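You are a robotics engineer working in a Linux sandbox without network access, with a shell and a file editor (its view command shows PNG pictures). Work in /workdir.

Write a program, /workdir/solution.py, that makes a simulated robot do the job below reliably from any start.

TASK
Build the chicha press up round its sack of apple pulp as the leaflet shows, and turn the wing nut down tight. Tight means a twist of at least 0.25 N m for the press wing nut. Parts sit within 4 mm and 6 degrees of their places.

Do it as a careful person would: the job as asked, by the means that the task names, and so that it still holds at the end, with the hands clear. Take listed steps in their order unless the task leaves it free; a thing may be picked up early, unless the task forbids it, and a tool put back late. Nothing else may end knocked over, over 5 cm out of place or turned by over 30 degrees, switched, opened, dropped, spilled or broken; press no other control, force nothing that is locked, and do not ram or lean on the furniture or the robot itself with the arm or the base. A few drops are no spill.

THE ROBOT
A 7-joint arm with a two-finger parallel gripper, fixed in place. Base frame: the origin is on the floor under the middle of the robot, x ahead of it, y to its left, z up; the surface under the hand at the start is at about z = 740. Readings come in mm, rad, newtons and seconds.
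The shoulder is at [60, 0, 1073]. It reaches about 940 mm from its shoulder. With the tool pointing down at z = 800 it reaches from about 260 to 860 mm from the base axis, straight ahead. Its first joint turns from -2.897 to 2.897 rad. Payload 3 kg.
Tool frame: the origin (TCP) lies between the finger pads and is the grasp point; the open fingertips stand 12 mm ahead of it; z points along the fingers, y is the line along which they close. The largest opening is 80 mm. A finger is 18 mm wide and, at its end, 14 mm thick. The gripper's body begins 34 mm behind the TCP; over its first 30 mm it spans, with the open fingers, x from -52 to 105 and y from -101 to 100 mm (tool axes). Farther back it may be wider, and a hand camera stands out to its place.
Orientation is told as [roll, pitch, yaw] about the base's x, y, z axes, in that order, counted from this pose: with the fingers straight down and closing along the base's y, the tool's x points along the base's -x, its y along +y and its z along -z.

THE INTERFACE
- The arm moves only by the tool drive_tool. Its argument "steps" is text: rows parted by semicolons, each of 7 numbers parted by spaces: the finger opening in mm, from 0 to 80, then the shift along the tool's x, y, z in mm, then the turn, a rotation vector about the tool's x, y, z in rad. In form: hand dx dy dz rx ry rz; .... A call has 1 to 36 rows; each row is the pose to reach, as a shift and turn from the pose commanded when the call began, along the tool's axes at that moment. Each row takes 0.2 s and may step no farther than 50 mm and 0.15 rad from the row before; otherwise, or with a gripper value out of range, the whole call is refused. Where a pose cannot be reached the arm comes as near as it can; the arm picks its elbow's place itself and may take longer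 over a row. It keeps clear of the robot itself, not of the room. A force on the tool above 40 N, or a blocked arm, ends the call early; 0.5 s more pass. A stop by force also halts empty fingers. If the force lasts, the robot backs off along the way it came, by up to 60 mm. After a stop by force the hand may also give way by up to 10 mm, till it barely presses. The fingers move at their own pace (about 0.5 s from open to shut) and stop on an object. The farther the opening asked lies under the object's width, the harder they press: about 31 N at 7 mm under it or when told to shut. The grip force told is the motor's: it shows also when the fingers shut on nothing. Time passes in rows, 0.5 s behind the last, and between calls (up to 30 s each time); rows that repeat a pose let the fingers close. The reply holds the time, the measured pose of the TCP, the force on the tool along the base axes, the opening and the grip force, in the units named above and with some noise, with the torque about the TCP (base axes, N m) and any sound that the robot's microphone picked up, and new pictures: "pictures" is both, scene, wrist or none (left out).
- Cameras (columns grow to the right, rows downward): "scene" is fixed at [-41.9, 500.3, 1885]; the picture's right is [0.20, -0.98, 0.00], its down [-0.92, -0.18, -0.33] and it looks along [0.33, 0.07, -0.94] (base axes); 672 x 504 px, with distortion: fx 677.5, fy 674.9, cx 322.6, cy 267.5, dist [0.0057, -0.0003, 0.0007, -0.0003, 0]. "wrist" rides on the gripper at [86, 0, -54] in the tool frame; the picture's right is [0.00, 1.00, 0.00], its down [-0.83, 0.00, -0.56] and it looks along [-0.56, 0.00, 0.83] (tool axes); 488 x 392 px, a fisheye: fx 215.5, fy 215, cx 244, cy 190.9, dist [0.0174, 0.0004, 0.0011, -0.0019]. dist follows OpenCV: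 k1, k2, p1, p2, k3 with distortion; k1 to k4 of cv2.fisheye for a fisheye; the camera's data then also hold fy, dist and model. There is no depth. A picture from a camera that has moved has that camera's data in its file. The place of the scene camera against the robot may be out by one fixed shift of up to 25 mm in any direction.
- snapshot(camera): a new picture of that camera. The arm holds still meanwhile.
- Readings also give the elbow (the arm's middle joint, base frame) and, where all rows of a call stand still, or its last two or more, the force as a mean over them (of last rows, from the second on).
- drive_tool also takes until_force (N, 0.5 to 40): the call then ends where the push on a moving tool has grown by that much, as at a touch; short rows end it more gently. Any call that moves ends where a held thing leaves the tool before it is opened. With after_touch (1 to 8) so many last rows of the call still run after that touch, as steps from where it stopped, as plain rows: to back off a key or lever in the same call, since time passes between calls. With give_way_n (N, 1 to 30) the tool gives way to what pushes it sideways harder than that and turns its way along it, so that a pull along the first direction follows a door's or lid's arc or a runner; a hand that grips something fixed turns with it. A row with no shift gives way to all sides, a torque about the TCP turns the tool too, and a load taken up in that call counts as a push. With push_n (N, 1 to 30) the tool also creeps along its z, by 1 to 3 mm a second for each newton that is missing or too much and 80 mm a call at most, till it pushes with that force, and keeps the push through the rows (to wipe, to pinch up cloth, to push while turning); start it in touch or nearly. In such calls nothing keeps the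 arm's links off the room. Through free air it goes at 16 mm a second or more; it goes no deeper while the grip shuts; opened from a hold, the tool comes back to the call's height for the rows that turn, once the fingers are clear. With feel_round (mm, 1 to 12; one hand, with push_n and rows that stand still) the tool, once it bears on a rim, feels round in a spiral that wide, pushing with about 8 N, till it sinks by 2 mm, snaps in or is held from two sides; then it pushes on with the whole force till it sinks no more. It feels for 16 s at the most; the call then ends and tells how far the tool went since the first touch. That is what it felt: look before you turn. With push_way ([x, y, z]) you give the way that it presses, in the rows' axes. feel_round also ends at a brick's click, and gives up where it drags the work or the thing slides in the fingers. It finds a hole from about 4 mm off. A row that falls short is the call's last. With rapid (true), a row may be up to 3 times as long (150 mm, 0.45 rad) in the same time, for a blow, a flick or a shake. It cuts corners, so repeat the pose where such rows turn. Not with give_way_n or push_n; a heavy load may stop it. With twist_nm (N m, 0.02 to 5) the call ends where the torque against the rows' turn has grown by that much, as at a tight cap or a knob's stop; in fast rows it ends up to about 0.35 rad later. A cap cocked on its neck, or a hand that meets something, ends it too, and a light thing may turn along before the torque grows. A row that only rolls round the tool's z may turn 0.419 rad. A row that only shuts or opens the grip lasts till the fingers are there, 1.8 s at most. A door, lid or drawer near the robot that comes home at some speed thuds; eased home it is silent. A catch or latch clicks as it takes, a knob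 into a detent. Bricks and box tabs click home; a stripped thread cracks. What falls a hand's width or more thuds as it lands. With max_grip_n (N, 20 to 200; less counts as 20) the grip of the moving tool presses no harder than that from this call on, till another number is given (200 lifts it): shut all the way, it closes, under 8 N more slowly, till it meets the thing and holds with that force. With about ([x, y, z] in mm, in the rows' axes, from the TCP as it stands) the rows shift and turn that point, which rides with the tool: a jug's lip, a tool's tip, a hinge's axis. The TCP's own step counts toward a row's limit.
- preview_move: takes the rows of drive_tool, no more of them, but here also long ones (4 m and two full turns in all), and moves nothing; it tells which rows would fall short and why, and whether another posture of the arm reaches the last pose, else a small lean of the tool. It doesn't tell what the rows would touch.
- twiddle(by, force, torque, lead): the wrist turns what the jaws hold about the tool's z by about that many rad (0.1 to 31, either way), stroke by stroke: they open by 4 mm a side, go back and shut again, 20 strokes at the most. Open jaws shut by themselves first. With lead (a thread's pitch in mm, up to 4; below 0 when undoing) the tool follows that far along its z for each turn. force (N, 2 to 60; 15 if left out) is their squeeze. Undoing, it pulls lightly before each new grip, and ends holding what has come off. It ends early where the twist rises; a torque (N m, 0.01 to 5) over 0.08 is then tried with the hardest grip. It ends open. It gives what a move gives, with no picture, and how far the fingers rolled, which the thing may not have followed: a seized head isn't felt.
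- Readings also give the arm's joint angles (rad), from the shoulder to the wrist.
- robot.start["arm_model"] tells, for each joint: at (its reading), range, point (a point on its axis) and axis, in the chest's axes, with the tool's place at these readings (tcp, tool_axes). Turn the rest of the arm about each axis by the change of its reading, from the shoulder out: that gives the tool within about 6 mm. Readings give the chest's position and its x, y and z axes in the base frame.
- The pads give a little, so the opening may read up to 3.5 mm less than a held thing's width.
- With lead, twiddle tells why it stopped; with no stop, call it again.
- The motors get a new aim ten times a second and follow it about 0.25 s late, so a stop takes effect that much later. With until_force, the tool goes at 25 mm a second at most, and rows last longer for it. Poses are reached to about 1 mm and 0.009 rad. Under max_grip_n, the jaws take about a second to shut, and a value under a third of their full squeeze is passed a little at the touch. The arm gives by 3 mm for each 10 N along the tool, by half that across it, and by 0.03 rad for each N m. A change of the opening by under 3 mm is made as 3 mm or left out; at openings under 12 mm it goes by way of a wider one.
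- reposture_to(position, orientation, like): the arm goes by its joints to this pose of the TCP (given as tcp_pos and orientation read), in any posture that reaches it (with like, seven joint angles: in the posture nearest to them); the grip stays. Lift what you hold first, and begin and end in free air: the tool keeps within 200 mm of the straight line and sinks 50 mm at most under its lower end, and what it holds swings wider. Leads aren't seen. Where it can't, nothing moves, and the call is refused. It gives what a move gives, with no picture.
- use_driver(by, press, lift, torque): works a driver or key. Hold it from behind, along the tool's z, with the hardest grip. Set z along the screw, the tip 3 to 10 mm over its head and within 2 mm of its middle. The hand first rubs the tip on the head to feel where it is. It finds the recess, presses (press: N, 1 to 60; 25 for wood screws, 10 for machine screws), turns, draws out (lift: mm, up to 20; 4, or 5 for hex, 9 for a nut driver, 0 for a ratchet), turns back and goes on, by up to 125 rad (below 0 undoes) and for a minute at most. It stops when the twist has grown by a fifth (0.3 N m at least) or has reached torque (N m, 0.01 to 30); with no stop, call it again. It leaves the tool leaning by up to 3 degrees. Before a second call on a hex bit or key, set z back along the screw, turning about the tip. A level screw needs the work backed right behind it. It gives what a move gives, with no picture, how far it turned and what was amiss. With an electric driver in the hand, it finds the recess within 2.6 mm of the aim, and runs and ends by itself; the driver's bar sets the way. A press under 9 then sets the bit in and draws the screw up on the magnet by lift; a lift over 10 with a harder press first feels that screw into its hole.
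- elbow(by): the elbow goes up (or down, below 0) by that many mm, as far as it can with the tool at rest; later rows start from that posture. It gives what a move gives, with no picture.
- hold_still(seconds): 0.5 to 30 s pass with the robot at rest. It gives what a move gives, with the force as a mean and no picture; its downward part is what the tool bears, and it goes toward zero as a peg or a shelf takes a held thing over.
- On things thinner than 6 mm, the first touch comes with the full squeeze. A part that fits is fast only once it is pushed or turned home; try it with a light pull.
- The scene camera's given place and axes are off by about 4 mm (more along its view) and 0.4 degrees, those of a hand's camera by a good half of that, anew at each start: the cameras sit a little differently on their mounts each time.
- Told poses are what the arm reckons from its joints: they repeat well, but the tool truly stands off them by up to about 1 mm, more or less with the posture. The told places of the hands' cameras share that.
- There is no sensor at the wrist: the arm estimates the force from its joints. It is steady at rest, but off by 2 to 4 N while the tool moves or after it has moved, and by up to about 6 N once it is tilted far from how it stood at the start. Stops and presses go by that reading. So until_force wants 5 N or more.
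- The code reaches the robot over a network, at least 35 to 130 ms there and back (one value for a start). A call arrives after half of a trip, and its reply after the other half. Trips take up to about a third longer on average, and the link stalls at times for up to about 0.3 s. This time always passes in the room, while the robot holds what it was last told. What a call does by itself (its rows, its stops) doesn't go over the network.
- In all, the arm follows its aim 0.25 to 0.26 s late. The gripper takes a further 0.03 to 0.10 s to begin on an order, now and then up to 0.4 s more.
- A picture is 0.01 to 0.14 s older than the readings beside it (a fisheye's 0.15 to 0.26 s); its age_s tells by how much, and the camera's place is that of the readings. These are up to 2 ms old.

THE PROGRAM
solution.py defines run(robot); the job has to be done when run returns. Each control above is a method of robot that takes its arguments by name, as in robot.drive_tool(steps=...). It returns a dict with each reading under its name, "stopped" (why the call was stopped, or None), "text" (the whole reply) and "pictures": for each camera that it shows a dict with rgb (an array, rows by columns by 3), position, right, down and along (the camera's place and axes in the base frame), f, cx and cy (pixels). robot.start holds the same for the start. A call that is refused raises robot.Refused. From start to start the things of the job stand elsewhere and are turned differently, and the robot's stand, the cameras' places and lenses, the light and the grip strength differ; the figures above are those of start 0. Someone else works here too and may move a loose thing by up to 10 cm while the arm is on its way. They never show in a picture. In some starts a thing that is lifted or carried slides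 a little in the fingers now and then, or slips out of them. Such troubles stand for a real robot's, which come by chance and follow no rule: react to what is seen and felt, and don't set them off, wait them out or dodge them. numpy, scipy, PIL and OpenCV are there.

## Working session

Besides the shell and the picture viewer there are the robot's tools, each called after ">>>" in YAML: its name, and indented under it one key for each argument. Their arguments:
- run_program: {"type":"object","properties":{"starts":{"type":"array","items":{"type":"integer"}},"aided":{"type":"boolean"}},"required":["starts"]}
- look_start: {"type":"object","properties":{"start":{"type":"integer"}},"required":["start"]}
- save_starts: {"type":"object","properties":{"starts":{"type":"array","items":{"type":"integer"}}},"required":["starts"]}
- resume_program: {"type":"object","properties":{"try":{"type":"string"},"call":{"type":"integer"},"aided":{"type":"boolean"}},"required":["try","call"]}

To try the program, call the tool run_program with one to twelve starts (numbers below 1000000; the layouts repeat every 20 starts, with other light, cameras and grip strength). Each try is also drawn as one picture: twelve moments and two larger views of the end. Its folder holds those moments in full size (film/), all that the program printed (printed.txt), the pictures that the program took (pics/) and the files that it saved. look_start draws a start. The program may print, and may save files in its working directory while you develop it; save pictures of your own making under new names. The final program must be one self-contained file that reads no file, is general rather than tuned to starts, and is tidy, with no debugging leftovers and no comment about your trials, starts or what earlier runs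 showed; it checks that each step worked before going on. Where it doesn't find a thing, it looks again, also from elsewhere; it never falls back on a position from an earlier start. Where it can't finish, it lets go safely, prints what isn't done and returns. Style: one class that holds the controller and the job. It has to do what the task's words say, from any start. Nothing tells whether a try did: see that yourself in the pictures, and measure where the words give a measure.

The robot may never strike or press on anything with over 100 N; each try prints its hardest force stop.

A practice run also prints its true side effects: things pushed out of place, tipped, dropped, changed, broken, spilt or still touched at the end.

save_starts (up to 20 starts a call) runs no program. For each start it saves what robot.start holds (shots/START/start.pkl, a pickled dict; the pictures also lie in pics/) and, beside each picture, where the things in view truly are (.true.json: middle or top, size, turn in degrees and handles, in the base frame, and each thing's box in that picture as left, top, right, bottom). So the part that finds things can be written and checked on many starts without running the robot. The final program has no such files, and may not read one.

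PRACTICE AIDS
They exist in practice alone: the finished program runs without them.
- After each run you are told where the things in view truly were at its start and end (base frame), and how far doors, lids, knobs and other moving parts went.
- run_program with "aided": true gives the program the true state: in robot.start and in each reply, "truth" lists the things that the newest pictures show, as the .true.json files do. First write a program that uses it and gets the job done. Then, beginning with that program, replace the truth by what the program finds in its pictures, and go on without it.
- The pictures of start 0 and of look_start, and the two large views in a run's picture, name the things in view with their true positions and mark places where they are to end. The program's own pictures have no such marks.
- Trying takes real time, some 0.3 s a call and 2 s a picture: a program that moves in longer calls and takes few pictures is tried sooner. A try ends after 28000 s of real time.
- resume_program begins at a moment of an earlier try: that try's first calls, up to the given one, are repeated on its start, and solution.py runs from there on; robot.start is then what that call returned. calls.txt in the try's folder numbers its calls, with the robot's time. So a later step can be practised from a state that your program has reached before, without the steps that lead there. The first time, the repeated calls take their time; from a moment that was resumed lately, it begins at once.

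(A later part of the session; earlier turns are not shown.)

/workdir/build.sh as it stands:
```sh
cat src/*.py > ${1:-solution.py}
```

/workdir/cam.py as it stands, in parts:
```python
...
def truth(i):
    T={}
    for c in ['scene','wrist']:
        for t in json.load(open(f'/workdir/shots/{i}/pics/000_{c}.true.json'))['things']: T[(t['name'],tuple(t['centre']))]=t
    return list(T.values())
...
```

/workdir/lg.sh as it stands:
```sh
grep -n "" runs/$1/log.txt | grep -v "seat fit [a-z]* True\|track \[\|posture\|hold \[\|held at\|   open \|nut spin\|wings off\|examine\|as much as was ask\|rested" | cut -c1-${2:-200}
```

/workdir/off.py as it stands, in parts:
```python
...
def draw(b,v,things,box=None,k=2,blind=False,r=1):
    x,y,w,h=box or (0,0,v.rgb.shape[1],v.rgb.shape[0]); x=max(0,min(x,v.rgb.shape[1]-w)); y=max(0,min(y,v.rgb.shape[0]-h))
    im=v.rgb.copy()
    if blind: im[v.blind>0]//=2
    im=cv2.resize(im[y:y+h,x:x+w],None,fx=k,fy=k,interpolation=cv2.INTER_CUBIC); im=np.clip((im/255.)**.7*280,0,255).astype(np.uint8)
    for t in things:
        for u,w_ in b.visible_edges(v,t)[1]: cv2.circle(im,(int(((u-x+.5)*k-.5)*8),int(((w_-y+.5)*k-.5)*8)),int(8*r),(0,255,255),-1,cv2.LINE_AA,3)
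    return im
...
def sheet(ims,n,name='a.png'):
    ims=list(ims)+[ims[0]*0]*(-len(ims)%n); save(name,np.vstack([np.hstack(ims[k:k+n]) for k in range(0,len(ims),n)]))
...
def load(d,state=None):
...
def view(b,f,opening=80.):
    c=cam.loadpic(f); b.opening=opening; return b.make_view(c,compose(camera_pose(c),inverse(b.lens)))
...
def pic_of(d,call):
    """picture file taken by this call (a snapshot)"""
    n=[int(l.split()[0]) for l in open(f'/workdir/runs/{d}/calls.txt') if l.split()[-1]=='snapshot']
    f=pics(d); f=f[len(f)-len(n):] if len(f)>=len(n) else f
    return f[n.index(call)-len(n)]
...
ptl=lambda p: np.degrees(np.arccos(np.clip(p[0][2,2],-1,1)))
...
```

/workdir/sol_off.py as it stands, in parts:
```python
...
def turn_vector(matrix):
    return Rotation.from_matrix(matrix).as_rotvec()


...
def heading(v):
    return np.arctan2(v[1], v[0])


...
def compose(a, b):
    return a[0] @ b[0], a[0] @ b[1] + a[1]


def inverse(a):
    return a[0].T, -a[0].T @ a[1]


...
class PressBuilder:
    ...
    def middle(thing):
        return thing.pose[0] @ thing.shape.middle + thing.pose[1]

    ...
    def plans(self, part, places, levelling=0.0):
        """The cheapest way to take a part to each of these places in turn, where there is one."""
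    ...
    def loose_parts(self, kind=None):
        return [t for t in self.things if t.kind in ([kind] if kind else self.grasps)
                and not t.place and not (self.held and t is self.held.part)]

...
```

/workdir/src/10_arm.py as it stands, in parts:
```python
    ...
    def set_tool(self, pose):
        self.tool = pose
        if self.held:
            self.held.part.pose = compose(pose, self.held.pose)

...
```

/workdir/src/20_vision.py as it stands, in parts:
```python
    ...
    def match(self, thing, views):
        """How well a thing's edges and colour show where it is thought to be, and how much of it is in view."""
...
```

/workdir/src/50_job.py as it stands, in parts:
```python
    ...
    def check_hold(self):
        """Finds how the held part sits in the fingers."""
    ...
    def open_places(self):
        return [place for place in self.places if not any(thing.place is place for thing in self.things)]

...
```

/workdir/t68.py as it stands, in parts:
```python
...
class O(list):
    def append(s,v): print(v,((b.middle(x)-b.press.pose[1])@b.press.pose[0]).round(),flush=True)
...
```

```bash
cd /workdir && export OMP_NUM_THREADS=1 && sed -n '75,96p;129,156p;210,236p' runs/037_start175/log.txt | cut -c1-250; python - <<'EOF'
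import json,glob,pickle
print(glob.glob('/workdir/shots/4/*'),glob.glob('/workdir/shots/4/pics/*'))
T=pickle.load(open('/workdir/runs/037_start120/truth.pkl','rb'))
for k in sorted(T)[-6:]:
    x=T[k][0]; x=x.get('things',[]) if isinstance(x,dict) else x
    print(k,[(t['name'],t['centre']) for t in x if 'nut' in t['name']], len(x))
T=pickle.load(open('/workdir/runs/037_start164/truth.pkl','rb')); last=None
for k in sorted(T):
    x=T[k][0]; x=x.get('things',[]) if isinstance(x,dict) else x
    r=[(t['centre'],t['yaw']) for t in x if 'rack' in t['name']]
    if r and r!=last: print(k,r); last=r
EOF
tail -12 runs/037_start120/log.txt | cut -c1-220
```

```text
PICK stave [597.9 632.6 797.5]  cost 9.5 w11 open 24 tilt 45/45 drop 0 call 157 t 334.5 cpu 74
   straight [ 0.   0.   0.  -0.   0.2  0.  -0.2] -> [-0.1  0.   0.1 -0.   0.1  0.  -0.1] calls 1 secs 1.9 
   track [ 0.7 -0.   0. ] [-0. -0.  0.] rate 0.76  true [('stave', array([ 0.4,  0.4, -0.5]), 58.0, 0)]
   track [-0.2 -0.4  0. ] [-0.  -0.   0.2] rate 0.69  true [('stave', array([ 0.6,  0.8, -0.5]), 58.0, 0)]
   way in [ -0. -30.   0.] rise 7
   way in [ -0. -30.   0.] rise 32
   hold [-0.8  0.  -0.7] [-0.1 -0.9  0.2] rate 0.83 call 168  true [('stave', array([-1. , -0.7, -1.7]), 58.0, 1)]
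   held at 10.6 joints [ 0.5  0.8  0.4  1.7  0.3 -0.1 -0.7]
   (posture) [-0.6  0.2  0.8 -0.  -0.3  0.1  0.3] 171
   hold [ 0.2 -0.  -0.1] [-0.  -0.1 -0.1] rate 0.75 call 172  true [('stave', array([ 0.5,  0.4, -1.3]), -126.0, 1)]
   hold [ 0.9 -0.   0.2] [-0.1  3.8  0.1] rate 0.76 call 174  true [('stave', array([-2. , -3.3, -0. ]), -126.0, 1)]
     call 176 drive_tool stopped in row 6: the force on the tool changed by as much as was aske [] F [-0.4, -1.8, 1.8]
   hold [0.4 0.  0. ] [0.1 1.2 0.1] rate 0.68 call 178  true [('stave', array([-2.4, -4.3,  0.2]), -126.0, 3)]
     call 181 drive_tool stopped in row 4: the force on the tool changed by as much as was aske [] F [-0.2, -0.2, 1.5]
   hold [ 0.5 -0.   0. ] [-0.1  1.3  0.1] rate 0.76 call 183  true [('stave', array([-4.3, -5.8,  1.3]), -126.0, 4)]
     call 185 drive_tool stopped in row 4: the force on the tool changed by as much as was aske [] F [0.1, -0.7, 1.5]
   hold [-0.  0.  0.] [ 0.2 -0.  -0.2] rate 0.72 call 187  true [('stave', array([-3.7, -6.1,  1.3]), -126.0, 6)]
     call 189 drive_tool stopped in row 4: the force on the tool changed by as much as was aske [] F [-1.8, -0.8, 0.3]
   open 16 at [431.4 363.4 923. ] F [-1.8, -0.8, 0.3] call 189
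   put True call 191  true []
   seat fit stave False [ 0.5  0.  -1.2] [-1.6  0.9  1.8] edges 0.15 
 survey press 192
PICK stave [436.6 380.1 854. ]  cost 9.7 w32 open 45 tilt 39/0 drop 13 call 230 t 491.3 cpu 117
   track [ 0.3  1.1 -1.7] [-0.2 -0.2  0.5] rate 0.67  true [('stave', array([ 0.1, -0.2, -0.3]), -131.0, 40)]
   track [0.  0.4 0.7] [-0.1 -0.2 -0. ] rate 0.77  true [('stave', array([ 0. , -0.7, -1.1]), -131.0, 40)]
   way out [-21.2  21.2   0. ]
   hold [0.5 0.1 1.7] [  0.8 -13.6   0.4] rate 0.67 call 241  true [('stave', array([ 0.1, -0.7, -0.5]), -132.0, 44)]
   held at 31.2 joints [ 0.9  0.7  0.1  1.3 -0.2  1.8  1.6]
   hold [-0.6  0.   0.3] [0.1 0.2 0.2] rate 0.75 call 244  true [('stave', array([ 0.5, -1.2,  0.2]), 18.0, 1)]
   hold [-0.6 -0.   0.6] [-0.8 -1.  -0.1] rate 0.59 call 246  true [('stave', array([-0.6,  2.5,  0.1]), 18.0, 5)]
     call 249 drive_tool stopped in row 6: the force on the tool changed by as much as was aske [] F [0.5, 1.3, 3.5]
   hold [0.  0.1 0.1] [-0.9 -0.4 -0.4] rate 0.55 call 251  true [('stave', array([  4.2,  -5. , -21.8]), 18.0, 5), ('stave', array([0.2, 3. , 1.2]), 18.0, 5)]
     call 253 drive_tool stopped in row 4: the force on the tool changed by as much as was aske [] F [-1.4, -0.7, 2.3]
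   hold [ 0.5 -0.  -0.4] [-0.3  0.6 -0.3] rate 0.49 call 255  true [('stave', array([  2.2,  -5. , -22.1]), 18.0, 4), ('stave', array([ 0.2,  5. , -0.1]), 18.0, 5)]
     call 257 drive_tool stopped in row 4: the force on the tool changed by as much as was aske [] F [0.4, 0.8, 2.3]
   hold [ 0. -0.  0.] [ 0.1 -0.3  0. ] rate 0.53 call 259  true [('stave', array([  3.5,  -4. , -22.3]), 18.0, 5), ('stave', array([-0.5,  4. ,  0.7]), 18.0, 6)]
     call 262 drive_tool stopped in row 4: the force on the tool changed by as much as was aske [] F [0.1, -0.4, 2.2]
   hold [ 0.7  0.  -0.6] [-0.8  1.  -0.5] rate 0.43 call 264  true [('stave', array([  1.8,  -3.9, -22.4]), 18.0, 4), ('stave', array([-0.2,  6.1, -0.4]), 18.0, 6)]
     call 267 drive_tool stopped in row 4: the force on the tool changed by as much as was aske [] F [-0.4, -0.8, 1.8]
   hold [-0.1 -0.   0.1] [ 0.2 -0.8 -0. ] rate 0.47 call 269  true [('stave', array([  4.4,  -6.3, -22.9]), 18.0, 4), ('stave', array([0.4, 5.7, 0.1]), 17.0, 7)]
     call 271 drive_tool stopped in row 4: the force on the tool changed by as much as was aske [] F [-1.0, 0.0, 3.0]
   hold [-0.1 -0.   0. ] [-0.2 -0.1 -0.1] rate 0.52 call 273  true [('stave', array([  2.3,  -3.1, -23.1]), 18.0, 6), ('stave', array([ 0.3,  4.9, -0.1]), 18.0, 6)]
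     call 276 drive_tool stopped in row 4: the force on the tool changed by as much as was aske [] F [-0.7, -0.3, 2.8]
   hold [ 0.3  0.1 -0.3] [-0.7  0.5 -0.6] rate 0.45 call 278  true [('stave', array([  2.9,  -6.5, -23. ]), 18.0, 4), ('stave', array([0.9, 6.5, 0. ]), 17.0, 6)]
     call 281 drive_tool stopped in row 4: the force on the tool changed by as much as was aske [] F [-0.9, 0.5, 1.8]
   hold [ 0.  -0.1  0.1] [ 1.1 -1.   0.4] rate 0.56 call 283  true [('stave', array([  3.7,  -4.7, -22.6]), 18.0, 4), ('stave', array([-0.3,  5.3, -0.6]), 17.0, 7)]
     call 286 drive_tool stopped in row 4: the force on the tool changed by as much as was aske [] F [-1.6, 0.2, 4.1]
   hold [ 0.8  0.1 -0.6] [-0.9  1.  -0.6] rate 0.50 call 288  true [('stave', array([  0.4,  -2.2, -23.6]), 18.0, 5), ('stave', array([ 0.4,  6.8, -1.6]), 17.0, 5)]
  !! put the stave sticks 21 mm above its place | call 288
RECOVER held True 31.2 at [461.8 382.  930.8] call 288
PICK stave [461.2 378.  847.7]  cost 11.7 w11 open 24 tilt 30/30 drop 9 call 369 t 744.6 cpu 155
   track [-0.1  0.2  0.6] [-0.3  0.2 -0.9] rate 0.75  true [('stave', array([-0.1, -0.2, -0.3]), 18.0, 3)]
   track [-0.9  0.4 -0.3] [0.5 0.8 0.2] rate 0.76  true [('stave', array([ 0.8, -0.6,  0. ]), 18.0, 3)]
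   hold [-1.1 -0.   0.3] [0.2 1.  0. ] rate 0.65 call 378  true [('stave', array([ 0.8, -0.2,  0.3]), 17.0, 4)]
   held at 10.6 joints [0.6 0.5 0.1 1.7 0.2 1.5 0.3]
   hold [-0.4  0.  -0.3] [-0.4  0.1  0. ] rate 0.76 call 381  true [('stave', array([-0.7,  0.1,  0.6]), -162.0, 2)]
   hold [ 0.1 -0.  -0.1] [ 0.1  0.6 -0. ] rate 0.81 call 383  true [('stave', array([-1.5, -0.2,  0.2]), -162.0, 2)]
     call 386 drive_tool stopped in row 6: the force on the tool changed by as much as was aske [] F [1.1, 1.0, 3.5]
   hold [ 0.3 -0.  -0.2] [-0.   0.9  0. ] rate 0.71 call 388  true [('stave', array([-2.8, -0.6, -0.3]), -162.0, 3)]
     call 391 drive_tool stopped in row 3: the force on the tool changed by as much as was aske [] F [-0.7, 1.3, 1.6]
   hold [-0.3  0.   0.7] [-0.3  0.4 -0.1] rate 0.74 call 393  true [('stave', array([-2.3, -1.2,  1.1]), -162.0, 4)]
     call 396 drive_tool stopped in row 3: the force on the tool changed by as much as was aske [] F [1.0, 1.3, 2.7]
   hold [-0.4 -0.   0.3] [ 0.2 -0.7 -0. ] rate 0.70 call 398  true [('stave', array([-1.7, -0.4,  1. ]), -162.0, 4)]
     call 401 drive_tool stopped in row 5: the force on the tool changed by as much as was aske [] F [0.3, 1.2, 2.1]
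   hold [ 0.1  0.  -0.2] [-0.1  0.1 -0.1] rate 0.71 call 403  true [('stave', array([-1.6,  0.1,  1. ]), -162.0, 3)]
     call 406 drive_tool stopped in row 4: the force on the tool changed by as much as was aske [] F [1.4, 0.1, 3.3]
   hold [ 0.3  0.  -0. ] [-0.5  1.2 -0.2] rate 0.77 call 408  true [('stave', array([-3.7, -0.5,  0.7]), -162.0, 4)]
     call 411 drive_tool stopped in row 3: the force on the tool changed by as much as was aske [] F [1.7, 1.3, 2.3]
   hold [-0.  -0.  -0.2] [ 0.9 -1.1  0.3] rate 0.72 call 413  true [('stave', array([-2.3,  0.1,  0.9]), -162.0, 5)]
     call 416 drive_tool stopped in row 4: the force on the tool changed by as much as was aske [] F [0.1, 0.8, 1.2]
   hold [ 0.3 -0.  -0.4] [-0.1  0.4  0.1] rate 0.74 call 418  true [('stave', array([-2.7, -0.7,  0.1]), -162.0, 3)]
     call 421 drive_tool stopped in row 4: the force on the tool changed by as much as was aske [] F [1.8, 3.7, 2.4]
   hold [-0.  -0.  -0.2] [ 0.5 -1.2  0.2] rate 0.66 call 423  true [('stave', array([-0. , -0.5, -0.2]), -161.0, 3)]
     call 426 drive_tool stopped in row 3: the force on the tool passed its limit at 40 N (the  [] F [-0.3, 1.8, 3.1]
   hold [-0.2  0.   0.4] [-0.1  0.3 -0.1] rate 0.71 call 428  true [('stave', array([-0.8,  0.1,  0.2]), -162.0, 1)]
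  !! put the stave sticks 20 mm above its place | call 428
RECOVER held True 10.6 at [456.1 378.  922.5] call 428
['/workdir/shots/4/start.pkl', '/workdir/shots/4/pics'] ['/workdir/shots/4/pics/000_wrist.true.json', '/workdir/shots/4/pics/000_scene.png', '/workdir/shots/4/pics/000_wrist.json', '/workdir/shots/4/pics/000_scene.json', '/workdir/shots/4/pics/000_scene.true.json', '/workdir/shots/4/pics/000_wrist.png']
644 [] 16
664 [] 16
666 [] 16
668 [] 16
670 [] 16
672 [] 16
  nut spin 0.04 False call 657 t 1337.4 z 225.1 yaw -2.558 q7 -2.60 F [0.4, -0.8, -1.6] T [0.09, 0.0, 0.63] w 69.8
  nut spin 0.04 False call 658 t 1338.4 z 225.1 yaw -2.594 q7 -2.56 F [0.6, 0.4, -1.8] T [0.04, 0.09, 0.76] w 69.8
  nut spin 0.04 False call 659 t 1339.4 z 225.1 yaw -2.630 q7 -2.53 F [-0.3, -1.4, -1.7] T [0.04, -0.05, 0.89] w 69.8
  nut spin -0.15 False call 660 t 1340.7 z 225.3 yaw -2.513 q7 -2.64 F [-0.2, -1.5, -1.6] T [0.13, 0.13, -0.02] w 69.8
   open 70 at [325.  494.9 965.3] F [-0.2, -1.5, -1.6] call 660
TIGHT 662 1342.8
   seat fit block True [ 1.3  0.6 -0.2] [ 0.2  0.4 -0.1] edges 0.58  true [(' hoop', array([-15.2,  13.8, -13.5]), 12.0, 0), ('block', array([ 1.8,  0.8, -0.5]), 135.0, 0)]
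   seat fit block True [-0.5 -1.2 -0.3] [ 1.   0.1 -0.3] edges 0.64  true [('block', array([-0.4, -0.9, -0.5]), 135.0, 0)]
   seat fit nut False [-0.1 -0.2 -0.2] [ 0.  -0.3 -1.1] edges 0.43  true [('asher', array([ -0.3,  -0.1, -21.4]), -124.0, 0)]
   seat fit washer True [ 0.1 -0.5  1.4] [ 0.6 -0.2 -0. ] edges 0.69  true [('asher', array([-0.3, -0. ,  0. ]), -124.0, 0)]
   seat fit hoop True [-0.  -0.9  0.5] [ 0.1 -0.2 -0.3] edges 0.81  true [(' hoop', array([-0.3, -1. , -0.5]), 12.0, 0), ('block', array([-15.3,  14. ,  12.5]), 135.0, 0)]
END 673 1361.1 cpu 198
```

```bash
cd /workdir && export OMP_NUM_THREADS=1 && python - <<'EOF'
from off import *
for d in sorted(glob.glob('runs/037_*')):
    d=d.split('/')[-1]; b=load(d,0)
    print(d,[(t.kind,b.middle(t)[:2].round(),round(np.degrees(heading(t.pose[0][:,0])))) for t in b.things if t.kind in('rack',)])
EOF
F='  nut \|   put True\|seated, calls\|centre .* 1 off\|survey press\|straight\|torque grew\|way in'
for s in 120 163 169 164 162; do echo == $s; bash lg.sh 037_start$s 170 | grep -v "$F" | grep -v "^[0-9]*:PICK [a-z]* \[[^]]*\]  cost\|press: open\|inspect\|missing  |" ; done
```

```text
037_start120 [('rack', array([162., 616.]), 45), ('rack', array([ 98., 680.]), 45)]
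037_start160 [('rack', array([163., 616.]), 45), ('rack', array([ 99., 680.]), 45)]
037_start161 [('rack', array([550., 511.]), 0), ('rack', array([550., 421.]), 0)]
037_start162 [('rack', array([600., 513.]), 0), ('rack', array([600., 422.]), -180)]
037_start163 [('rack', array([450., 512.]), 0), ('rack', array([450., 422.]), 0)]
037_start164 [('rack', array([501., 520.]), 0), ('rack', array([565., 651.]), 15)]
037_start165 [('rack', array([232., 545.]), 45), ('rack', array([168., 609.]), 45)]
037_start166 [('rack', array([550., 471.]), 0), ('rack', array([550., 561.]), 0)]
037_start167 [('rack', array([405., 430.]), 175), ('rack', array([449., 561.]), 0)]
037_start169 [('rack', array([ 611., -500.]), 90), ('rack', array([ 520., -500.]), 90)]
037_start175 [('rack', array([449., 522.]), 0), ('rack', array([449., 612.]), 0)]
037_start178 [('rack', array([496., 513.]), 178), ('rack', array([500., 612.]), 0)]
== 120
1:press [325.3 495.1 740. ] -134.8 mount [-1.9  3.5 -3.8] call 33
3:   -> missing stave:1 washer:1 | low [('stave', 0.77, array([173., 428., 758.]))] call 42
4:   UNKNOWN stave (array([205., 477., 797.]), 'press frame', array([ 97.6, -72.6,  57. ]), -48.0, 0)
5:   UNKNOWN washer (array([188., 418., 746.]), 'press frame', array([151.5, -43. ,   6. ]), 127.0, 0)
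14:     call 66 drive_tool stopped in row 4: the held thing left the tool; the commanded pose is  ['heard: thud'] F [0.5, 0.2, 0.5]
15:  !! travel the arm did not get to its goal (stopped in row 4: the held thing left the tool; the commanded pose is now the measured one) | call 66
16:  !! put the arm did not get to its goal (stopped in row 4: the held thing left the tool; the commanded pose is now the measured one) | call 66
17:RECOVER held True 0.0 at [205.7 476.2 963.6] call 66
103:     call 223 drive_tool stopped in row 5: the held thing left the tool; the commanded pose is  [] F [-0.5, -0.1, -1.5]
104:  !! pick the stave did not get through (stopped in row 5: the held thing left the tool; the commanded pose is now the measured one) | call 223
105:RECOVER held True 0.0 at [226.2 736.2 887.7] call 223
151:   way out [-31.8 -31.8   0. ]
164:  !! track the hoop is not where it was | call 320
165:  !! pick the hoop is not where it was | call 320
166:RECOVER held False 31.0 at [623.7 348.  785.5] call 320
207:PICK plate [300.  341.2 755.5] park cost 0.5 w14 open 27 tilt 0/0 drop 0 call 387 t 783.0 cpu 160
219:     call 411 drive_tool stopped in row 1: the force on the tool passed its limit at 40 N (the  [] F [-1.0, -2.2, 1.4]
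220:     call 412 drive_tool stopped in row 5: the held thing left the tool; the commanded pose is  [] F [-1.2, -2.0, -2.3]
221:  !! pick the plate did not get through (stopped in row 5: the held thing left the tool; the commanded pose is now the measured one) | call 412
222:RECOVER held True 0.0 at [589.5 315.4 817.7] call 412
375:TIGHT 662 1342.8
378:   seat fit nut False [-0.1 -0.2 -0.2] [ 0.  -0.3 -1.1] edges 0.43  true [('asher', array([ -0.3,  -0.1, -21.4]), -124.0, 0)]
381:END 673 1361.1 cpu 198
== 163
2:press [480.4 220.4 740. ] -179.9 mount [-0.4  0.9  3.2] call 34
32:     call 88 drive_tool stopped in row 8: the held thing left the tool; the commanded pose is  ['heard: thud'] F [-0.3, 0.9, -0.6]
33:  !! travel the arm did not get to its goal (stopped in row 8: the held thing left the tool; the commanded pose is now the measured one) | call 88
34:  !! put the arm did not get to its goal (stopped in row 8: the held thing left the tool; the commanded pose is now the measured one) | call 88
35:RECOVER held True 0.0 at [486.3 341.9 955.4] call 88
145:DRAG stave [529.2 346.1 745.5] [61.5 33.4  0. ] frees True tilt 32 cost 0.3 call 267 cpu 112
152:PICK stave [589.4 378.1 745.5] park cost 12.6 w32 open 45 tilt 30/60 drop 0 call 289 t 615.8 cpu 119
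195:     call 369 drive_tool stopped in row 4: the held thing left the tool; the commanded pose is  [] F [1.1, 1.0, 0.0]
196:  !! travel the arm did not get to its goal (stopped in row 4: the held thing left the tool; the commanded pose is now the measured one) | call 369
197:  !! put the arm did not get to its goal (stopped in row 4: the held thing left the tool; the commanded pose is now the measured one) | call 369
198:RECOVER held True 0.0 at [ 441.5  220.4 1029.6] call 369
228:     call 423 drive_tool stopped in row 7: the force on the tool passed its limit at 40 N (the  [] F [0.2, 0.1, -0.1]
232:     call 428 drive_tool stopped in row 8: the held thing left the tool; the commanded pose is  [] F [0.9, 1.2, 0.2]
233:  !! travel the arm did not get to its goal (stopped in row 8: the held thing left the tool; the commanded pose is now the measured one) | call 428
234:  !! put the arm did not get to its goal (stopped in row 8: the held thing left the tool; the commanded pose is now the measured one) | call 428
235:RECOVER held True 0.0 at [ 352.6 -237.7  825.3] call 428
279:   SHIFT block 502
281:   shifted 510
285:   centre block 2 off [0.4 0.7 0. ] 0.2 deg call 520  true [('block', array([-0.8, -1. , -0.5]), 90.0, 0)]
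286:   centre hoop 2 off [ 0.1 -0.7  0. ] 0.1 deg call 520  true [(' hoop', array([-0.4, -0.7,  0.5]), 64.0, 0), ('block', array([-0.4, 21.3, 12.5]), 90.0, 0)]
287:   centre plate 2 off [0.8 0.4 0. ] 0.1 deg call 520  true [('plate', array([-0.1, -0.6, -1.5]), 90.0, 0)]
288:   centre plate 2 off [1.3 0.2 0. ] 0.0 deg call 520  true [('plate', array([ 0.3, -0.7, -0.5]), -90.0, 0)]
322:     call 564 drive_tool stopped in row 10: the held thing left the tool; the commanded pose is [] F [1.3, 0.9, -0.7]
323:  !! pick the washer did not get through (stopped in row 10: the held thing left the tool; the commanded pose is now the measured one) | call 564
324:RECOVER held True 10.4 at [351.6 340.3 805.2] call 564
339:PICK nut [314.4   8.8 754. ] park cost 15.0 w36 open 49 tilt 20/20 drop 0 call 596 t 1207.9 cpu 183
417:TIGHT 756 1546.6
420:   seat fit nut False [-0.2 -0.1  0.5] [-0.1 -0.3 -1.3] edges 0.42  true [('asher', array([ -0.4,  -0.4, -21.4]), 67.0, 0)]
423:END 767 1565.7 cpu 194
== 169
1:press [ 319.5 -529.6  740. ] 90.0 mount [ 1.3  0.8 -7.5] call 33
3:   -> missing stave:1 | low [('nut', 0.58, array([-158., -433.,  754.]))] call 42
4:   UNKNOWN stave (array([ 353., -404.,  784.]), 'press frame', array([125.6, -33.4,  44. ]), -90.0, 44)
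6:   -> missing stave:1 | low [] call 50
7:   UNKNOWN stave (array([ 353., -404.,  784.]), 'press frame', array([125.6, -33.4,  44. ]), -90.0, 44)
100:   seat fit stave False [0.2 0.1 0.6] [ 0.1 -1.7 -1. ] edges 0.32 
127:PICK stave [ 353.9 -403.7  785.1] park cost 6.1 w11 open 24 tilt 43/0 drop 0 call 242 t 517.4 cpu 112
147:PICK stave [ 409.4 -377.5  745.5] park cost 15.0 w32 open 45 tilt 30/60 drop 0 call 278 t 588.8 cpu 123
152:     call 287 drive_tool stopped in row 8: the held thing left the tool; the commanded pose is  [] F [-1.8, 1.1, 1.0]
153:  !! pick the stave did not get through (stopped in row 8: the held thing left the tool; the commanded pose is now the measured one) | call 287
154:RECOVER held True 0.0 at [ 398.8 -380.8  807.9] call 287
170:PICK stave [ 399.8 -413.8  750.8] park cost 6.2 w32 open 39 tilt 19/15 drop 0 call 309 t 660.0 cpu 132
179:PICK stave [  -0.5 -489.6  745.5] park cost 9.6 w32 open 45 tilt 30/60 drop 0 call 326 t 696.8 cpu 138
276:SHOVE block [ 300.2 -688.   762.5] [-100.6   44.5    0. ] frees True tilt 38 cost 3.6 call 485 cpu 202
387:TIGHT 691 1479.9
394:   seat fit nut False [ 0.4 -0.2 -0.3] [-0.1 -0.  -1.4] edges 0.46  true [('asher', array([ -0.5,  -0.4, -22.2]), -152.0, 0)]
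398:END 703 1502.8 cpu 225
== 164
1:press [530.4 319.4 740. ] -180.0 mount [-0.1 -0.1 -5.1] call 33
139:     call 240 drive_tool stopped in row 10: the held thing left the tool; the commanded pose is [] F [0.3, 0.4, -2.3]
140:  !! pick the hoop did not get through (stopped in row 10: the held thing left the tool; the commanded pose is now the measured one) | call 240
141:RECOVER held True 0.0 at [622.3 -69.5 806.1] call 240
155:     call 265 drive_tool stopped in row 5: the held thing left the tool; the commanded pose is  [] F [-0.9, -0.7, -2.3]
156:  !! pick the hoop did not get through (stopped in row 5: the held thing left the tool; the commanded pose is now the measured one) | call 265
157:RECOVER held True 0.0 at [634.4 -59.6 807.8] call 265
269:   SHIFT block 452
271:   shifted 459
275:   centre block 2 off [ 0.1 -0.7  0. ] -0.0 deg call 469  true [(' hoop', array([  0.6, -18.8, -12.5]), -12.0, 0), ('block', array([-0.4,  0.2, -0.5]), -90.0, 0)]
276:   centre block 2 off [0. 0. 0.] 0.4 deg call 469  true [('block', array([-0.4,  0.5, -0.5]), 90.0, 0)]
277:   centre plate 2 off [ 0.7 -0.1  0. ] -0.1 deg call 469  true [('plate', array([-0.1,  0.7, -1.5]), 90.0, 0)]
278:   centre plate 2 off [ 0.8 -0.3  0. ] 0.3 deg call 469  true [('plate', array([-0.2,  0.7, -1.5]), -90.0, 0)]
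279:   centre hoop 2 off [1.3 1.  0. ] -0.6 deg call 469  true [(' hoop', array([-0.7,  0.5,  0.5]), -12.0, 0), ('block', array([ -1.7, -21.5,  12.5]), 90.0, 0), ('block'
401:TIGHT 673 1306.2
405:   seat fit nut False [-0.1 -0.   1.1] [-0.3 -0.  -2.8] edges 0.52  true [('asher', array([  0.6,   0.6, -20.2]), 97.0, 0)]
407:END 684 1324.8 cpu 144
== 162
1:press [630.7 221.  740. ] -179.9 mount [ 2.3 -0.2  1.1] call 33
92:   seat fit stave False [-3.2 -0.6  1.9] [ 0.3 -0.9  3.7] edges 0.72 
222:PICK block [801.5 232.2 762.5] park cost 3.9 w22 open 35 tilt 0/0 drop 0 call 374 t 725.6 cpu 110
262:  !! track the washer is not where it was | call 430
263:  !! pick the washer is not where it was | call 430
264:RECOVER held False 68.8 at [759.6  47.6 783.7] call 430
349:TIGHT 611 1189.2
352:   seat fit nut False [ 0.1 -0.4  0.6] [ 0.3 -0.   0.1] edges 0.37  true [('asher', array([ -0.7,  -1. , -21.1]), -12.0, 0)]
355:END 622 1208.1 cpu 133
```

```bash
cd /workdir && export OMP_NUM_THREADS=1 && cat > t72.py <<'EOF'
from off import *
d='037_start175'; b=load(d,'0157'); x=min(b.loose_parts('stave'),key=lambda t:np.linalg.norm(b.middle(t)-(597.9,632.6,797.5)))
pl=b.open_places()[0]; pl.limit=14; p=next(b.plans(x,[pl])); print(p.cost,p.grasp.width,p.grasp.pose)
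b.held=Record(part=x,pose=inverse(p.grasp.pose),width=11); ims=[]
for c in (168,172,174,178,183,187):
    v=view(b,pic_of(d,c),10.6); b.set_tool(v.tool); b.look=lambda: v; st=b.held.pose
    b.check_hold(); m=b.match(x,[v]); print(c,compose(b.held.pose,inverse(st))[1],np.degrees(turn_vector(b.held.pose[0]@st[0].T)),m.edges,m.amount,b.middle(x),ptl(x.pose))
    ims.append(draw(b,v,[x],(170,150,150,130),4))
sheet(ims,3)
EOF
python t72.py; sed -n 1,291p src/20_vision.py
```

```text
9.518268016018288 11 (array([[-0.71,  0.  ,  0.71],
       [ 0.  ,  1.  ,  0.  ],
       [-0.71,  0.  , -0.71]]), array([-5.66,  0.  , 57.16]))
168 [-0.79  0.03 -0.72] [-0.12 -0.92  0.2 ] 0.8314994775523723 32.50196381152585 [599.   573.69 848.68] 0.907094124085022
172 [ 0.22 -0.02 -0.08] [-0.04 -0.1  -0.08] 0.7539329000025932 32.46335664516709 [386.48 387.55 889.25] 0.23631753457011948
174 [ 0.91 -0.01  0.25] [-0.12  3.77  0.09] 0.7578050595730271 19.481950959921075 [430.97 361.28 875.01] 3.616521239676314
178 [0.35 0.04 0.  ] [0.06 1.21 0.09] 0.6812986502452687 18.554460282308515 [428.42 359.35 869.81] 1.25904499213964
183 [ 0.52 -0.01  0.02] [-0.09  1.34  0.06] 0.7568014647654743 17.624229188374045 [427.26 359.76 868.68] 1.1319389886993263
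187 [-0.04  0.02  0.01] [ 0.23 -0.01 -0.17] 0.715446944488458 17.625713840679236 [427.74 357.09 868.73] 0.24537228515537518
    # ------------------------------------------------------------------ pictures

    def make_view(self, picture, tool=None):
        """A picture made ready for fitting: colour classes and the directions of its edges."""
        rgb = np.asarray(picture['rgb'], np.uint8)
        view = Record(told=camera_pose(picture), rgb=rgb, tool=tool,
                      focal=np.array([picture['f'], picture.get('fy', picture['f'])]), opening=self.opening,
                      centre=np.array([picture['cx'], picture['cy']]), dist=np.array(picture.get('dist', [0] * 5)),
                      fisheye=picture.get('model') == 'fisheye')
        soft = np.log(cv2.GaussianBlur(rgb.astype(np.float32), (0, 0), 0.7) + 12)
        dx, dy = (cv2.Sobel(soft, cv2.CV_32F, *d, scale=0.125) for d in ((1, 0), (0, 1)))
        tensor = cv2.GaussianBlur(np.dstack([(dx * dx - dy * dy).sum(2), 2 * (dx * dy).sum(2),
                                             (dx * dx + dy * dy).sum(2)]), (0, 0), 0.8)
        view.depth = np.broadcast_to(np.uint16(FAR), rgb.shape[:2])
        view.flow = (127 * tensor[..., :2] / (tensor[..., 2:] + 0.035 ** 2)).astype(np.int8)
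        self.update_view(view)
        return view

    def aim(self, views):
        """Corrects the told poses of the hand camera by its calibration."""
        for view in views:
            view.axes, view.position = view.told[0].T, view.told[1]
            if view.tool is not None:
                view.position = view.position + self.mount[:3] @ view.axes
                view.axes = turn(self.mount[3:]).T @ view.axes

    def update_view(self, view):
        """Applies the camera's calibration and white balance, and masks the hand."""
        self.aim([view])
        tint = self.tints(view) - self.white
        chroma = tint.sum(2)
        hue = tint[..., 1] / np.maximum(chroma, 1e-3)
        view.colours = (np.select([hue > 0.5, hue > 0.2], [WOOD, BROWN], RED) * (chroma > 0.27)).astype(np.uint8)
        view.blind = np.zeros(chroma.shape, np.uint8)
        if view.tool is not None:
            rows, columns = np.indices(chroma.shape)
            view.blind[np.hypot(columns - view.centre[0], rows - view.centre[1]) > 236] = 1
            for s in hand_solids(view.opening)[:6]:
                points = corners([solid(s.low - 0.5, s.high + 0.5)])
                pixels = self.project(view, points @ view.tool[0].T + view.tool[1])
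                cv2.fillConvexPoly(view.blind, cv2.convexHull(np.rint(pixels).astype(np.int32)), 1)
            body = np.c_[np.full(15, 19.0), np.linspace(-101, 101, 15), np.full(15, -32.0)]
            rim = np.vstack([self.project(view, body @ view.tool[0].T + view.tool[1]), [[600, 500], [-100, 500]]])
            cv2.fillPoly(view.blind, [np.rint(rim).astype(np.int32)], 1)
        view.blind[:2] = view.blind[-2:] = view.blind[:, :2] = view.blind[:, -2:] = 1

    @staticmethod
    def tints(view):
        """Log ratios of red to green and of green to blue."""
        return -np.diff(np.log(cv2.GaussianBlur(view.rgb.astype(np.float32), (0, 0), 0.8) + 4), axis=2)

    @staticmethod
    def project(view, points):
        q = (points - view.position) @ view.axes.T
        k = view.dist
        if view.fisheye:
            r = np.hypot(q[..., 0], q[..., 1]) + 1e-9
            angle = np.arctan2(r, q[..., 2])
            square = np.minimum(angle * angle, 2.5)
            scale = angle * (1 + square * (k[0] + square * (k[1] + square * (k[2] + square * k[3])))) / r
        else:
            scale = 1 / np.maximum(q[..., 2], 1.0)
            scale = scale * (1 + k[0] * (q[..., 0] ** 2 + q[..., 1] ** 2) * scale ** 2)
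        return q[..., :2] * scale[..., None] * view.focal + view.centre

    @staticmethod
    def pixel_index(view, pixels):
        height, width = view.blind.shape
        return (np.clip(pixels[..., 1] + 0.5, 0, height - 1).astype(int),
                np.clip(pixels[..., 0] + 0.5, 0, width - 1).astype(int))

    @staticmethod
    def depths(view, rays, things):
        """How far rays from the camera go till they meet one of these things."""
        depths = np.full(rays.shape[:-1], np.inf)
        for thing in things:
            axes, origin = thing.pose
            offset = origin - view.position
            near = offset @ offset - (rays @ offset) ** 2 < thing.shape.size ** 2
            if near.any():
                local = rays[near] @ axes
                depths[near] = np.min([depths[near]] + [ray_to(s, -offset @ axes, local) for s in thing.shape.bulk], 0)
        return depths

    def hidden(self, view, points, things):
        rays = points - view.position
        return self.depths(view, unit(rays), things) < np.linalg.norm(rays, axis=-1) - 1.5

    @staticmethod
    def rays(view, pixels):
        """The directions in which the hand camera sees these pixels."""
        flat = (pixels - view.centre) / view.focal
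        angle = np.linalg.norm(flat, axis=-1, keepdims=True)
        angle = angle / (1 + view.dist[0] * angle ** 2)
        return np.concatenate([unit(flat) * np.sin(angle), np.cos(angle)], -1) @ view.axes

    def shade(self, views):
        """Gives each view a depth picture of the things that are known."""
        for view in views:
            height, width = view.blind.shape
            rays = self.rays(view, np.dstack(np.meshgrid(np.arange(0.5, width, 2), np.arange(0.5, height, 2))))
            depth = cv2.erode(np.minimum(self.depths(view, rays, self.things), FAR).astype(np.uint16), np.ones((2, 2)))
            view.depth = cv2.resize(depth, (width, height), interpolation=cv2.INTER_NEAREST)

    def nearest_views(self, views, point, count):
        """The views that show a point best."""
        shown = [v for v in views if not v.blind[self.pixel_index(v, self.project(v, point))]]
        return sorted(shown, key=lambda v: np.linalg.norm(v.position - point))[:count]

    def colour_share(self, views, points, colour, fresh=False):
        """For each point, the share of the views in which it has this colour; fresh leaves known things out."""
        votes, weights = np.zeros(points.shape[:-1]), np.zeros(points.shape[:-1])
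        for view in views:
            index = self.pixel_index(view, self.project(view, points))
            distance, depth = np.linalg.norm(points - view.position, axis=-1), view.depth[index]
            right = view.colours[index] == colour
            weight = (view.blind[index] == 0) * (distance < depth + 4) * np.clip(2.5 - distance / 260, 0.02, 1)
            if fresh:
                weight *= np.where(right & (depth < FAR), 0.1, 1)
            votes += weight * right
            weights += weight
        return votes / np.maximum(weights, 0.7 if len(views) > 1 else 0.01)

    # ------------------------------------------------------------------ fitting shapes

    def edge_samples(self, view, edges, axes, origins):
        """Where edges show for one pose or many: points, pixels, unit normals and weights."""
        eye = np.einsum('...ij,...i->...j', axes, view.position - origins)
        first, second = (eye @ n.T > (n * edges[:, :3]).sum(1) for n in (edges[:, 6:9], edges[:, 9:12]))
        weights = np.where(first ^ second, 1.0, 0.5 * (first & (edges[:, 12] == 0)))
        back = np.swapaxes(axes, -1, -2)
        points = edges[:, :3] @ back + origins[..., None, :]
        pixels = self.project(view, points)
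        along = self.project(view, points + edges[:, 3:6] @ back) - pixels
        length = np.hypot(along[..., 0], along[..., 1]) + 1e-9
        scale = view.focal[0] / np.linalg.norm(origins - view.position, axis=-1)[..., None]
        weights = weights * np.minimum(length / scale, 1) * (view.blind[self.pixel_index(view, pixels)] == 0)
        return points, pixels, along[..., ::-1] * [-1, 1] / length[..., None], weights

    def edge_match(self, view, pixels, normals):
        """1 where the picture has an edge across the normal, -1 where it has one along it."""
        flow = view.flow[self.pixel_index(view, pixels)]
        u, v = normals[..., 0], normals[..., 1]
        return (flow[..., 0] * (u * u - v * v) + flow[..., 1] * (2 * u * v)) / 127

    def rate_poses(self, kind, axes, origins, views, samples):
        """How well each of many poses matches the edges in the views."""
        edges = self.shapes[kind].edges
        edges = edges[edges[:, 12] == 0][:samples].astype(np.float32)
        reach = 480 + self.shapes[kind].size
        totals, weights = np.zeros(len(origins)), np.full(len(origins), 0.4 * len(edges))
        for view in views:
            nearness = np.clip((reach - np.linalg.norm(origins - view.position, axis=1)) / 120, 0, 1)
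            near = np.flatnonzero(nearness * (view.blind[self.pixel_index(view, self.project(view, origins))] == 0))
            for batch in np.array_split(near, 1 + len(near) * len(edges) // 30000):
                points, pixels, normals, shown = self.edge_samples(view, edges, axes[batch], origins[batch])
                distances = np.linalg.norm(points - view.position, axis=-1)
                shown *= distances < view.depth[self.pixel_index(view, pixels)] + 8
                totals[batch] += nearness[batch] * (shown * self.edge_match(view, pixels, normals)).sum(1)
                weights[batch] += nearness[batch] * shown.sum(1)
        return totals / weights

    def visible_edges(self, view, thing):
        points, pixels, normals, weights = self.edge_samples(view, thing.shape.edges, *thing.pose)
        seen = weights > 0.15
        seen[seen] = ~self.hidden(view, points[seen], [thing] + [t for t in self.things if t is not thing])
        return points[seen], pixels[seen], normals[seen], weights[seen]

    def match(self, thing, views):
        """How well a thing's edges and colour show where it is thought to be, and how much of it is in view."""
        total = weight = coloured = faces = 0.0
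        skin = thing.shape.skin[:150]
        points, outward = skin[:, :3] @ thing.pose[0].T + thing.pose[1], skin[:, 3:] @ thing.pose[0].T
        for view in views:
            _, pixels, normals, weights = self.visible_edges(view, thing)
            total += weights @ self.edge_match(view, pixels, normals)
            weight += weights.sum()
            index = self.pixel_index(view, self.project(view, points))
            facing = np.maximum((unit(view.position - points) * outward).sum(1), 0) * (view.blind[index] == 0)
            facing *= ~self.hidden(view, points, [thing] + [t for t in self.things if t is not thing])
            coloured += facing @ (view.colours[index] == thing.shape.colour)
            faces += facing.sum()
        return Record(edges=total / (weight + 2), colour=coloured / (faces + 1e-6), amount=weight)

    @staticmethod
    def find_edges(view, pixels, normals, reach):
        """The offset, in pixels along each normal, of the likeliest edge, and that edge's strength."""
        steps = np.arange(-reach - 1.5, reach + 1.6, 0.5)
        spots = pixels[:, None] + steps[:, None] * normals[:, None]
        image, side = view.rgb.astype(np.float32), (normals[:, ::-1] * [-1, 1])[:, None]
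        profile = sum(cv2.remap(image, (spots + k * side).astype(np.float32), None, cv2.INTER_CUBIC,
                                borderMode=cv2.BORDER_REPLICATE) for k in (-1.2, 0, 1.2)) / 3
        slope = np.linalg.norm(profile[:, 2:] - profile[:, :-2], axis=2)
        before, here, after = slope[:, :-2], slope[:, 1:-1], slope[:, 2:]
        contrast = here / (profile[:, 2:-2].mean(2) + 25) * (here >= before) * (here > after)
        merit = np.sqrt(np.minimum(contrast, 0.5)) * np.exp(-(steps[2:-2] / reach) ** 2)
        best = np.arange(len(pixels)), merit.argmax(1)
        fine = 0.25 * (before - after)[best] / np.minimum((before - 2 * here + after)[best], -1e-6)
        return steps[2:-2][best[1]] + np.clip(fine, -0.3, 0.3), contrast[best]

    def finger_edges(self, view):
        edges = np.array([edge for a, b in FINGER_EDGES for edge in line(a, b, X, X, 2)])
        ends = np.array([edges[:, :3], edges[:, :3] + edges[:, 3:6]]) + view.opening / 2 * Y
        points, ahead = np.hstack([ends, ends * (1, -1, 1)]) @ view.tool[0].T + view.tool[1]
        pixels = self.project(view, points)
        return points, pixels, unit(self.project(view, ahead) - pixels)[:, ::-1] * [-1, 1], np.full(len(points), 0.5)

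    def edge_equations(self, view, samples, reach, pivot):
        """Linear equations for a thing's shift and turn, and for those of the camera on its mount."""
        points, pixels, normals, weights = samples
        if not len(points):
            return np.zeros((0, 12)), np.zeros(0), np.zeros(0)
        offsets, contrast = self.find_edges(view, pixels, normals, reach)
        moves = [(self.project(view, points + 0.1 * axis) - pixels) / 0.1 for axis in (X, Y, Z)]
        slope = np.stack([(move * normals).sum(1) for move in moves], 1)
        rows = np.hstack([slope, np.cross(points - pivot, slope),
                          -slope @ view.axes.T, -np.cross(points - view.position, slope) @ view.axes.T])
        return rows, offsets, weights * np.clip(contrast / 0.08 - 0.4, 0, 1)

    def fit(self, thing, views, slack=FLAT, reaches=(4, 3, 2, 1.5, 1.5), frame=None):
        """Moves a thing onto its edges in the views; slack is how far it may be off, along and about a frame."""
        axes, pivot = frame or (np.eye(3), self.middle(thing))
        basis, moved = np.kron(np.eye(2), axes) * slack, np.zeros(6)
        for reach in reaches:
            equations = [self.edge_equations(view, self.visible_edges(view, thing), reach, pivot) for view in views]
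            rows, offsets, weights = map(np.concatenate, zip(*equations))
            step = solve(rows[:, :6] @ basis, offsets, weights, reach, np.full(6, 0.5), moved)
            moved += step
            shift, spin = np.split(basis @ step, 2)
            thing.pose = turn(spin) @ thing.pose[0], turn(spin) @ (thing.pose[1] - pivot) + pivot + shift

    def hunt(self, thing, views, slack, frame=None):
        """Fits a thing that may be far off, starting from many poses about its own, and gives its rating."""
        axes, pivot = frame or (np.eye(3), self.middle(thing))
        first, tries = thing.pose, []
        for k in range(30):
            shift, spin = np.split(np.kron(np.eye(2), axes) @ (self.random.normal(size=6) * slack * np.sqrt(k / 10)), 2)
            thing.pose = compose((turn(spin), pivot + shift), shifted(first, -pivot))
            self.fit(thing, views, slack, (12, 8, 5, 3, 2, 1.5) if k else (5, 3, 2, 1.5), frame)
            tries.append((self.rating(thing, views) + 0.05 * (k == 0), -k, thing.pose))
        thing.pose = max(tries)[2]
        return self.rating(thing, views)

    def fit_mount(self, views):
        """Fits the hand camera's place on its mount to the fingers and the press; tells how well both then match."""
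        press, prior = self.press, np.r_[0.01, 0.01, 10, (0.5 / MOUNT) ** 2]
        for reach in (8, 6, 5, 4, 3, 3, 2, 2, 1.5):
            self.aim(views)
            equations = []
            for view in views:
                rows, offsets, weights = self.edge_equations(view, self.finger_edges(view), reach, press.pose[1])
                equations += [(rows * (np.arange(12) > 5), offsets, weights),
                              self.edge_equations(view, self.visible_edges(view, press), reach, press.pose[1])]
            rows, offsets, weights = map(np.concatenate, zip(*equations))
            step = solve(np.delete(rows, [2, 3, 4], 1), offsets, weights, reach, prior, np.r_[0, 0, 0, self.mount])
            press.pose = turn(step[2] * Z) @ press.pose[0], press.pose[1] + (*step[:2], 0)
            self.mount = self.mount + step[3:]
        self.aim(views)
        fingers = np.mean([self.edge_match(view, *self.finger_edges(view)[1:3]) for view in views])
        return fingers + self.match(press, views).edges

    def calibrate(self, views):
        """Keeps the best of many fits of the mount."""
        near = [view for view in views if np.linalg.norm(view.position - self.press.pose[1]) < 450]
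        first, tries = self.press.pose, []
        for k in range(12):
            self.mount, self.press.pose = self.random.normal(size=6) * MOUNT * min(k / 4, 1), first
            tries.append((self.fit_mount(near), k, self.mount, self.press.pose))
        self.mount, self.press.pose = max(tries)[2:]
        for view in views:
            self.update_view(view)

    def thing(self, kind, pose):
        return Record(kind=kind, shape=self.shapes[kind], pose=pose, place=None, doubtful=False, score=1.0)

    def balance_white(self, views, centre):
        """Takes the table's colour as neutral."""
        points = self.grid(centre, 250, 10) + TABLE * Z
        tints = np.vstack([self.tints(v)[self.pixel_index(v, self.project(v, points))][
            v.blind[self.pixel_index(v, self.project(v, points))] == 0] for v in views])
        self.white = np.median(tints[tints.sum(1) < np.percentile(tints.sum(1), 20) + 0.12], 0)
        for view in views:
            self.update_view(view)

    @staticmethod
    def grid(centre, radius, step):
        """Points at height zero that cover a disc."""
        ticks = np.arange(-(radius // step), radius // step + 1) * step
        offsets = np.array([(x, y, 0.0) for x in ticks for y in ticks if x * x + y * y <= radius * radius])
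        return offsets + np.array([centre[0], centre[1], 0.0])
```

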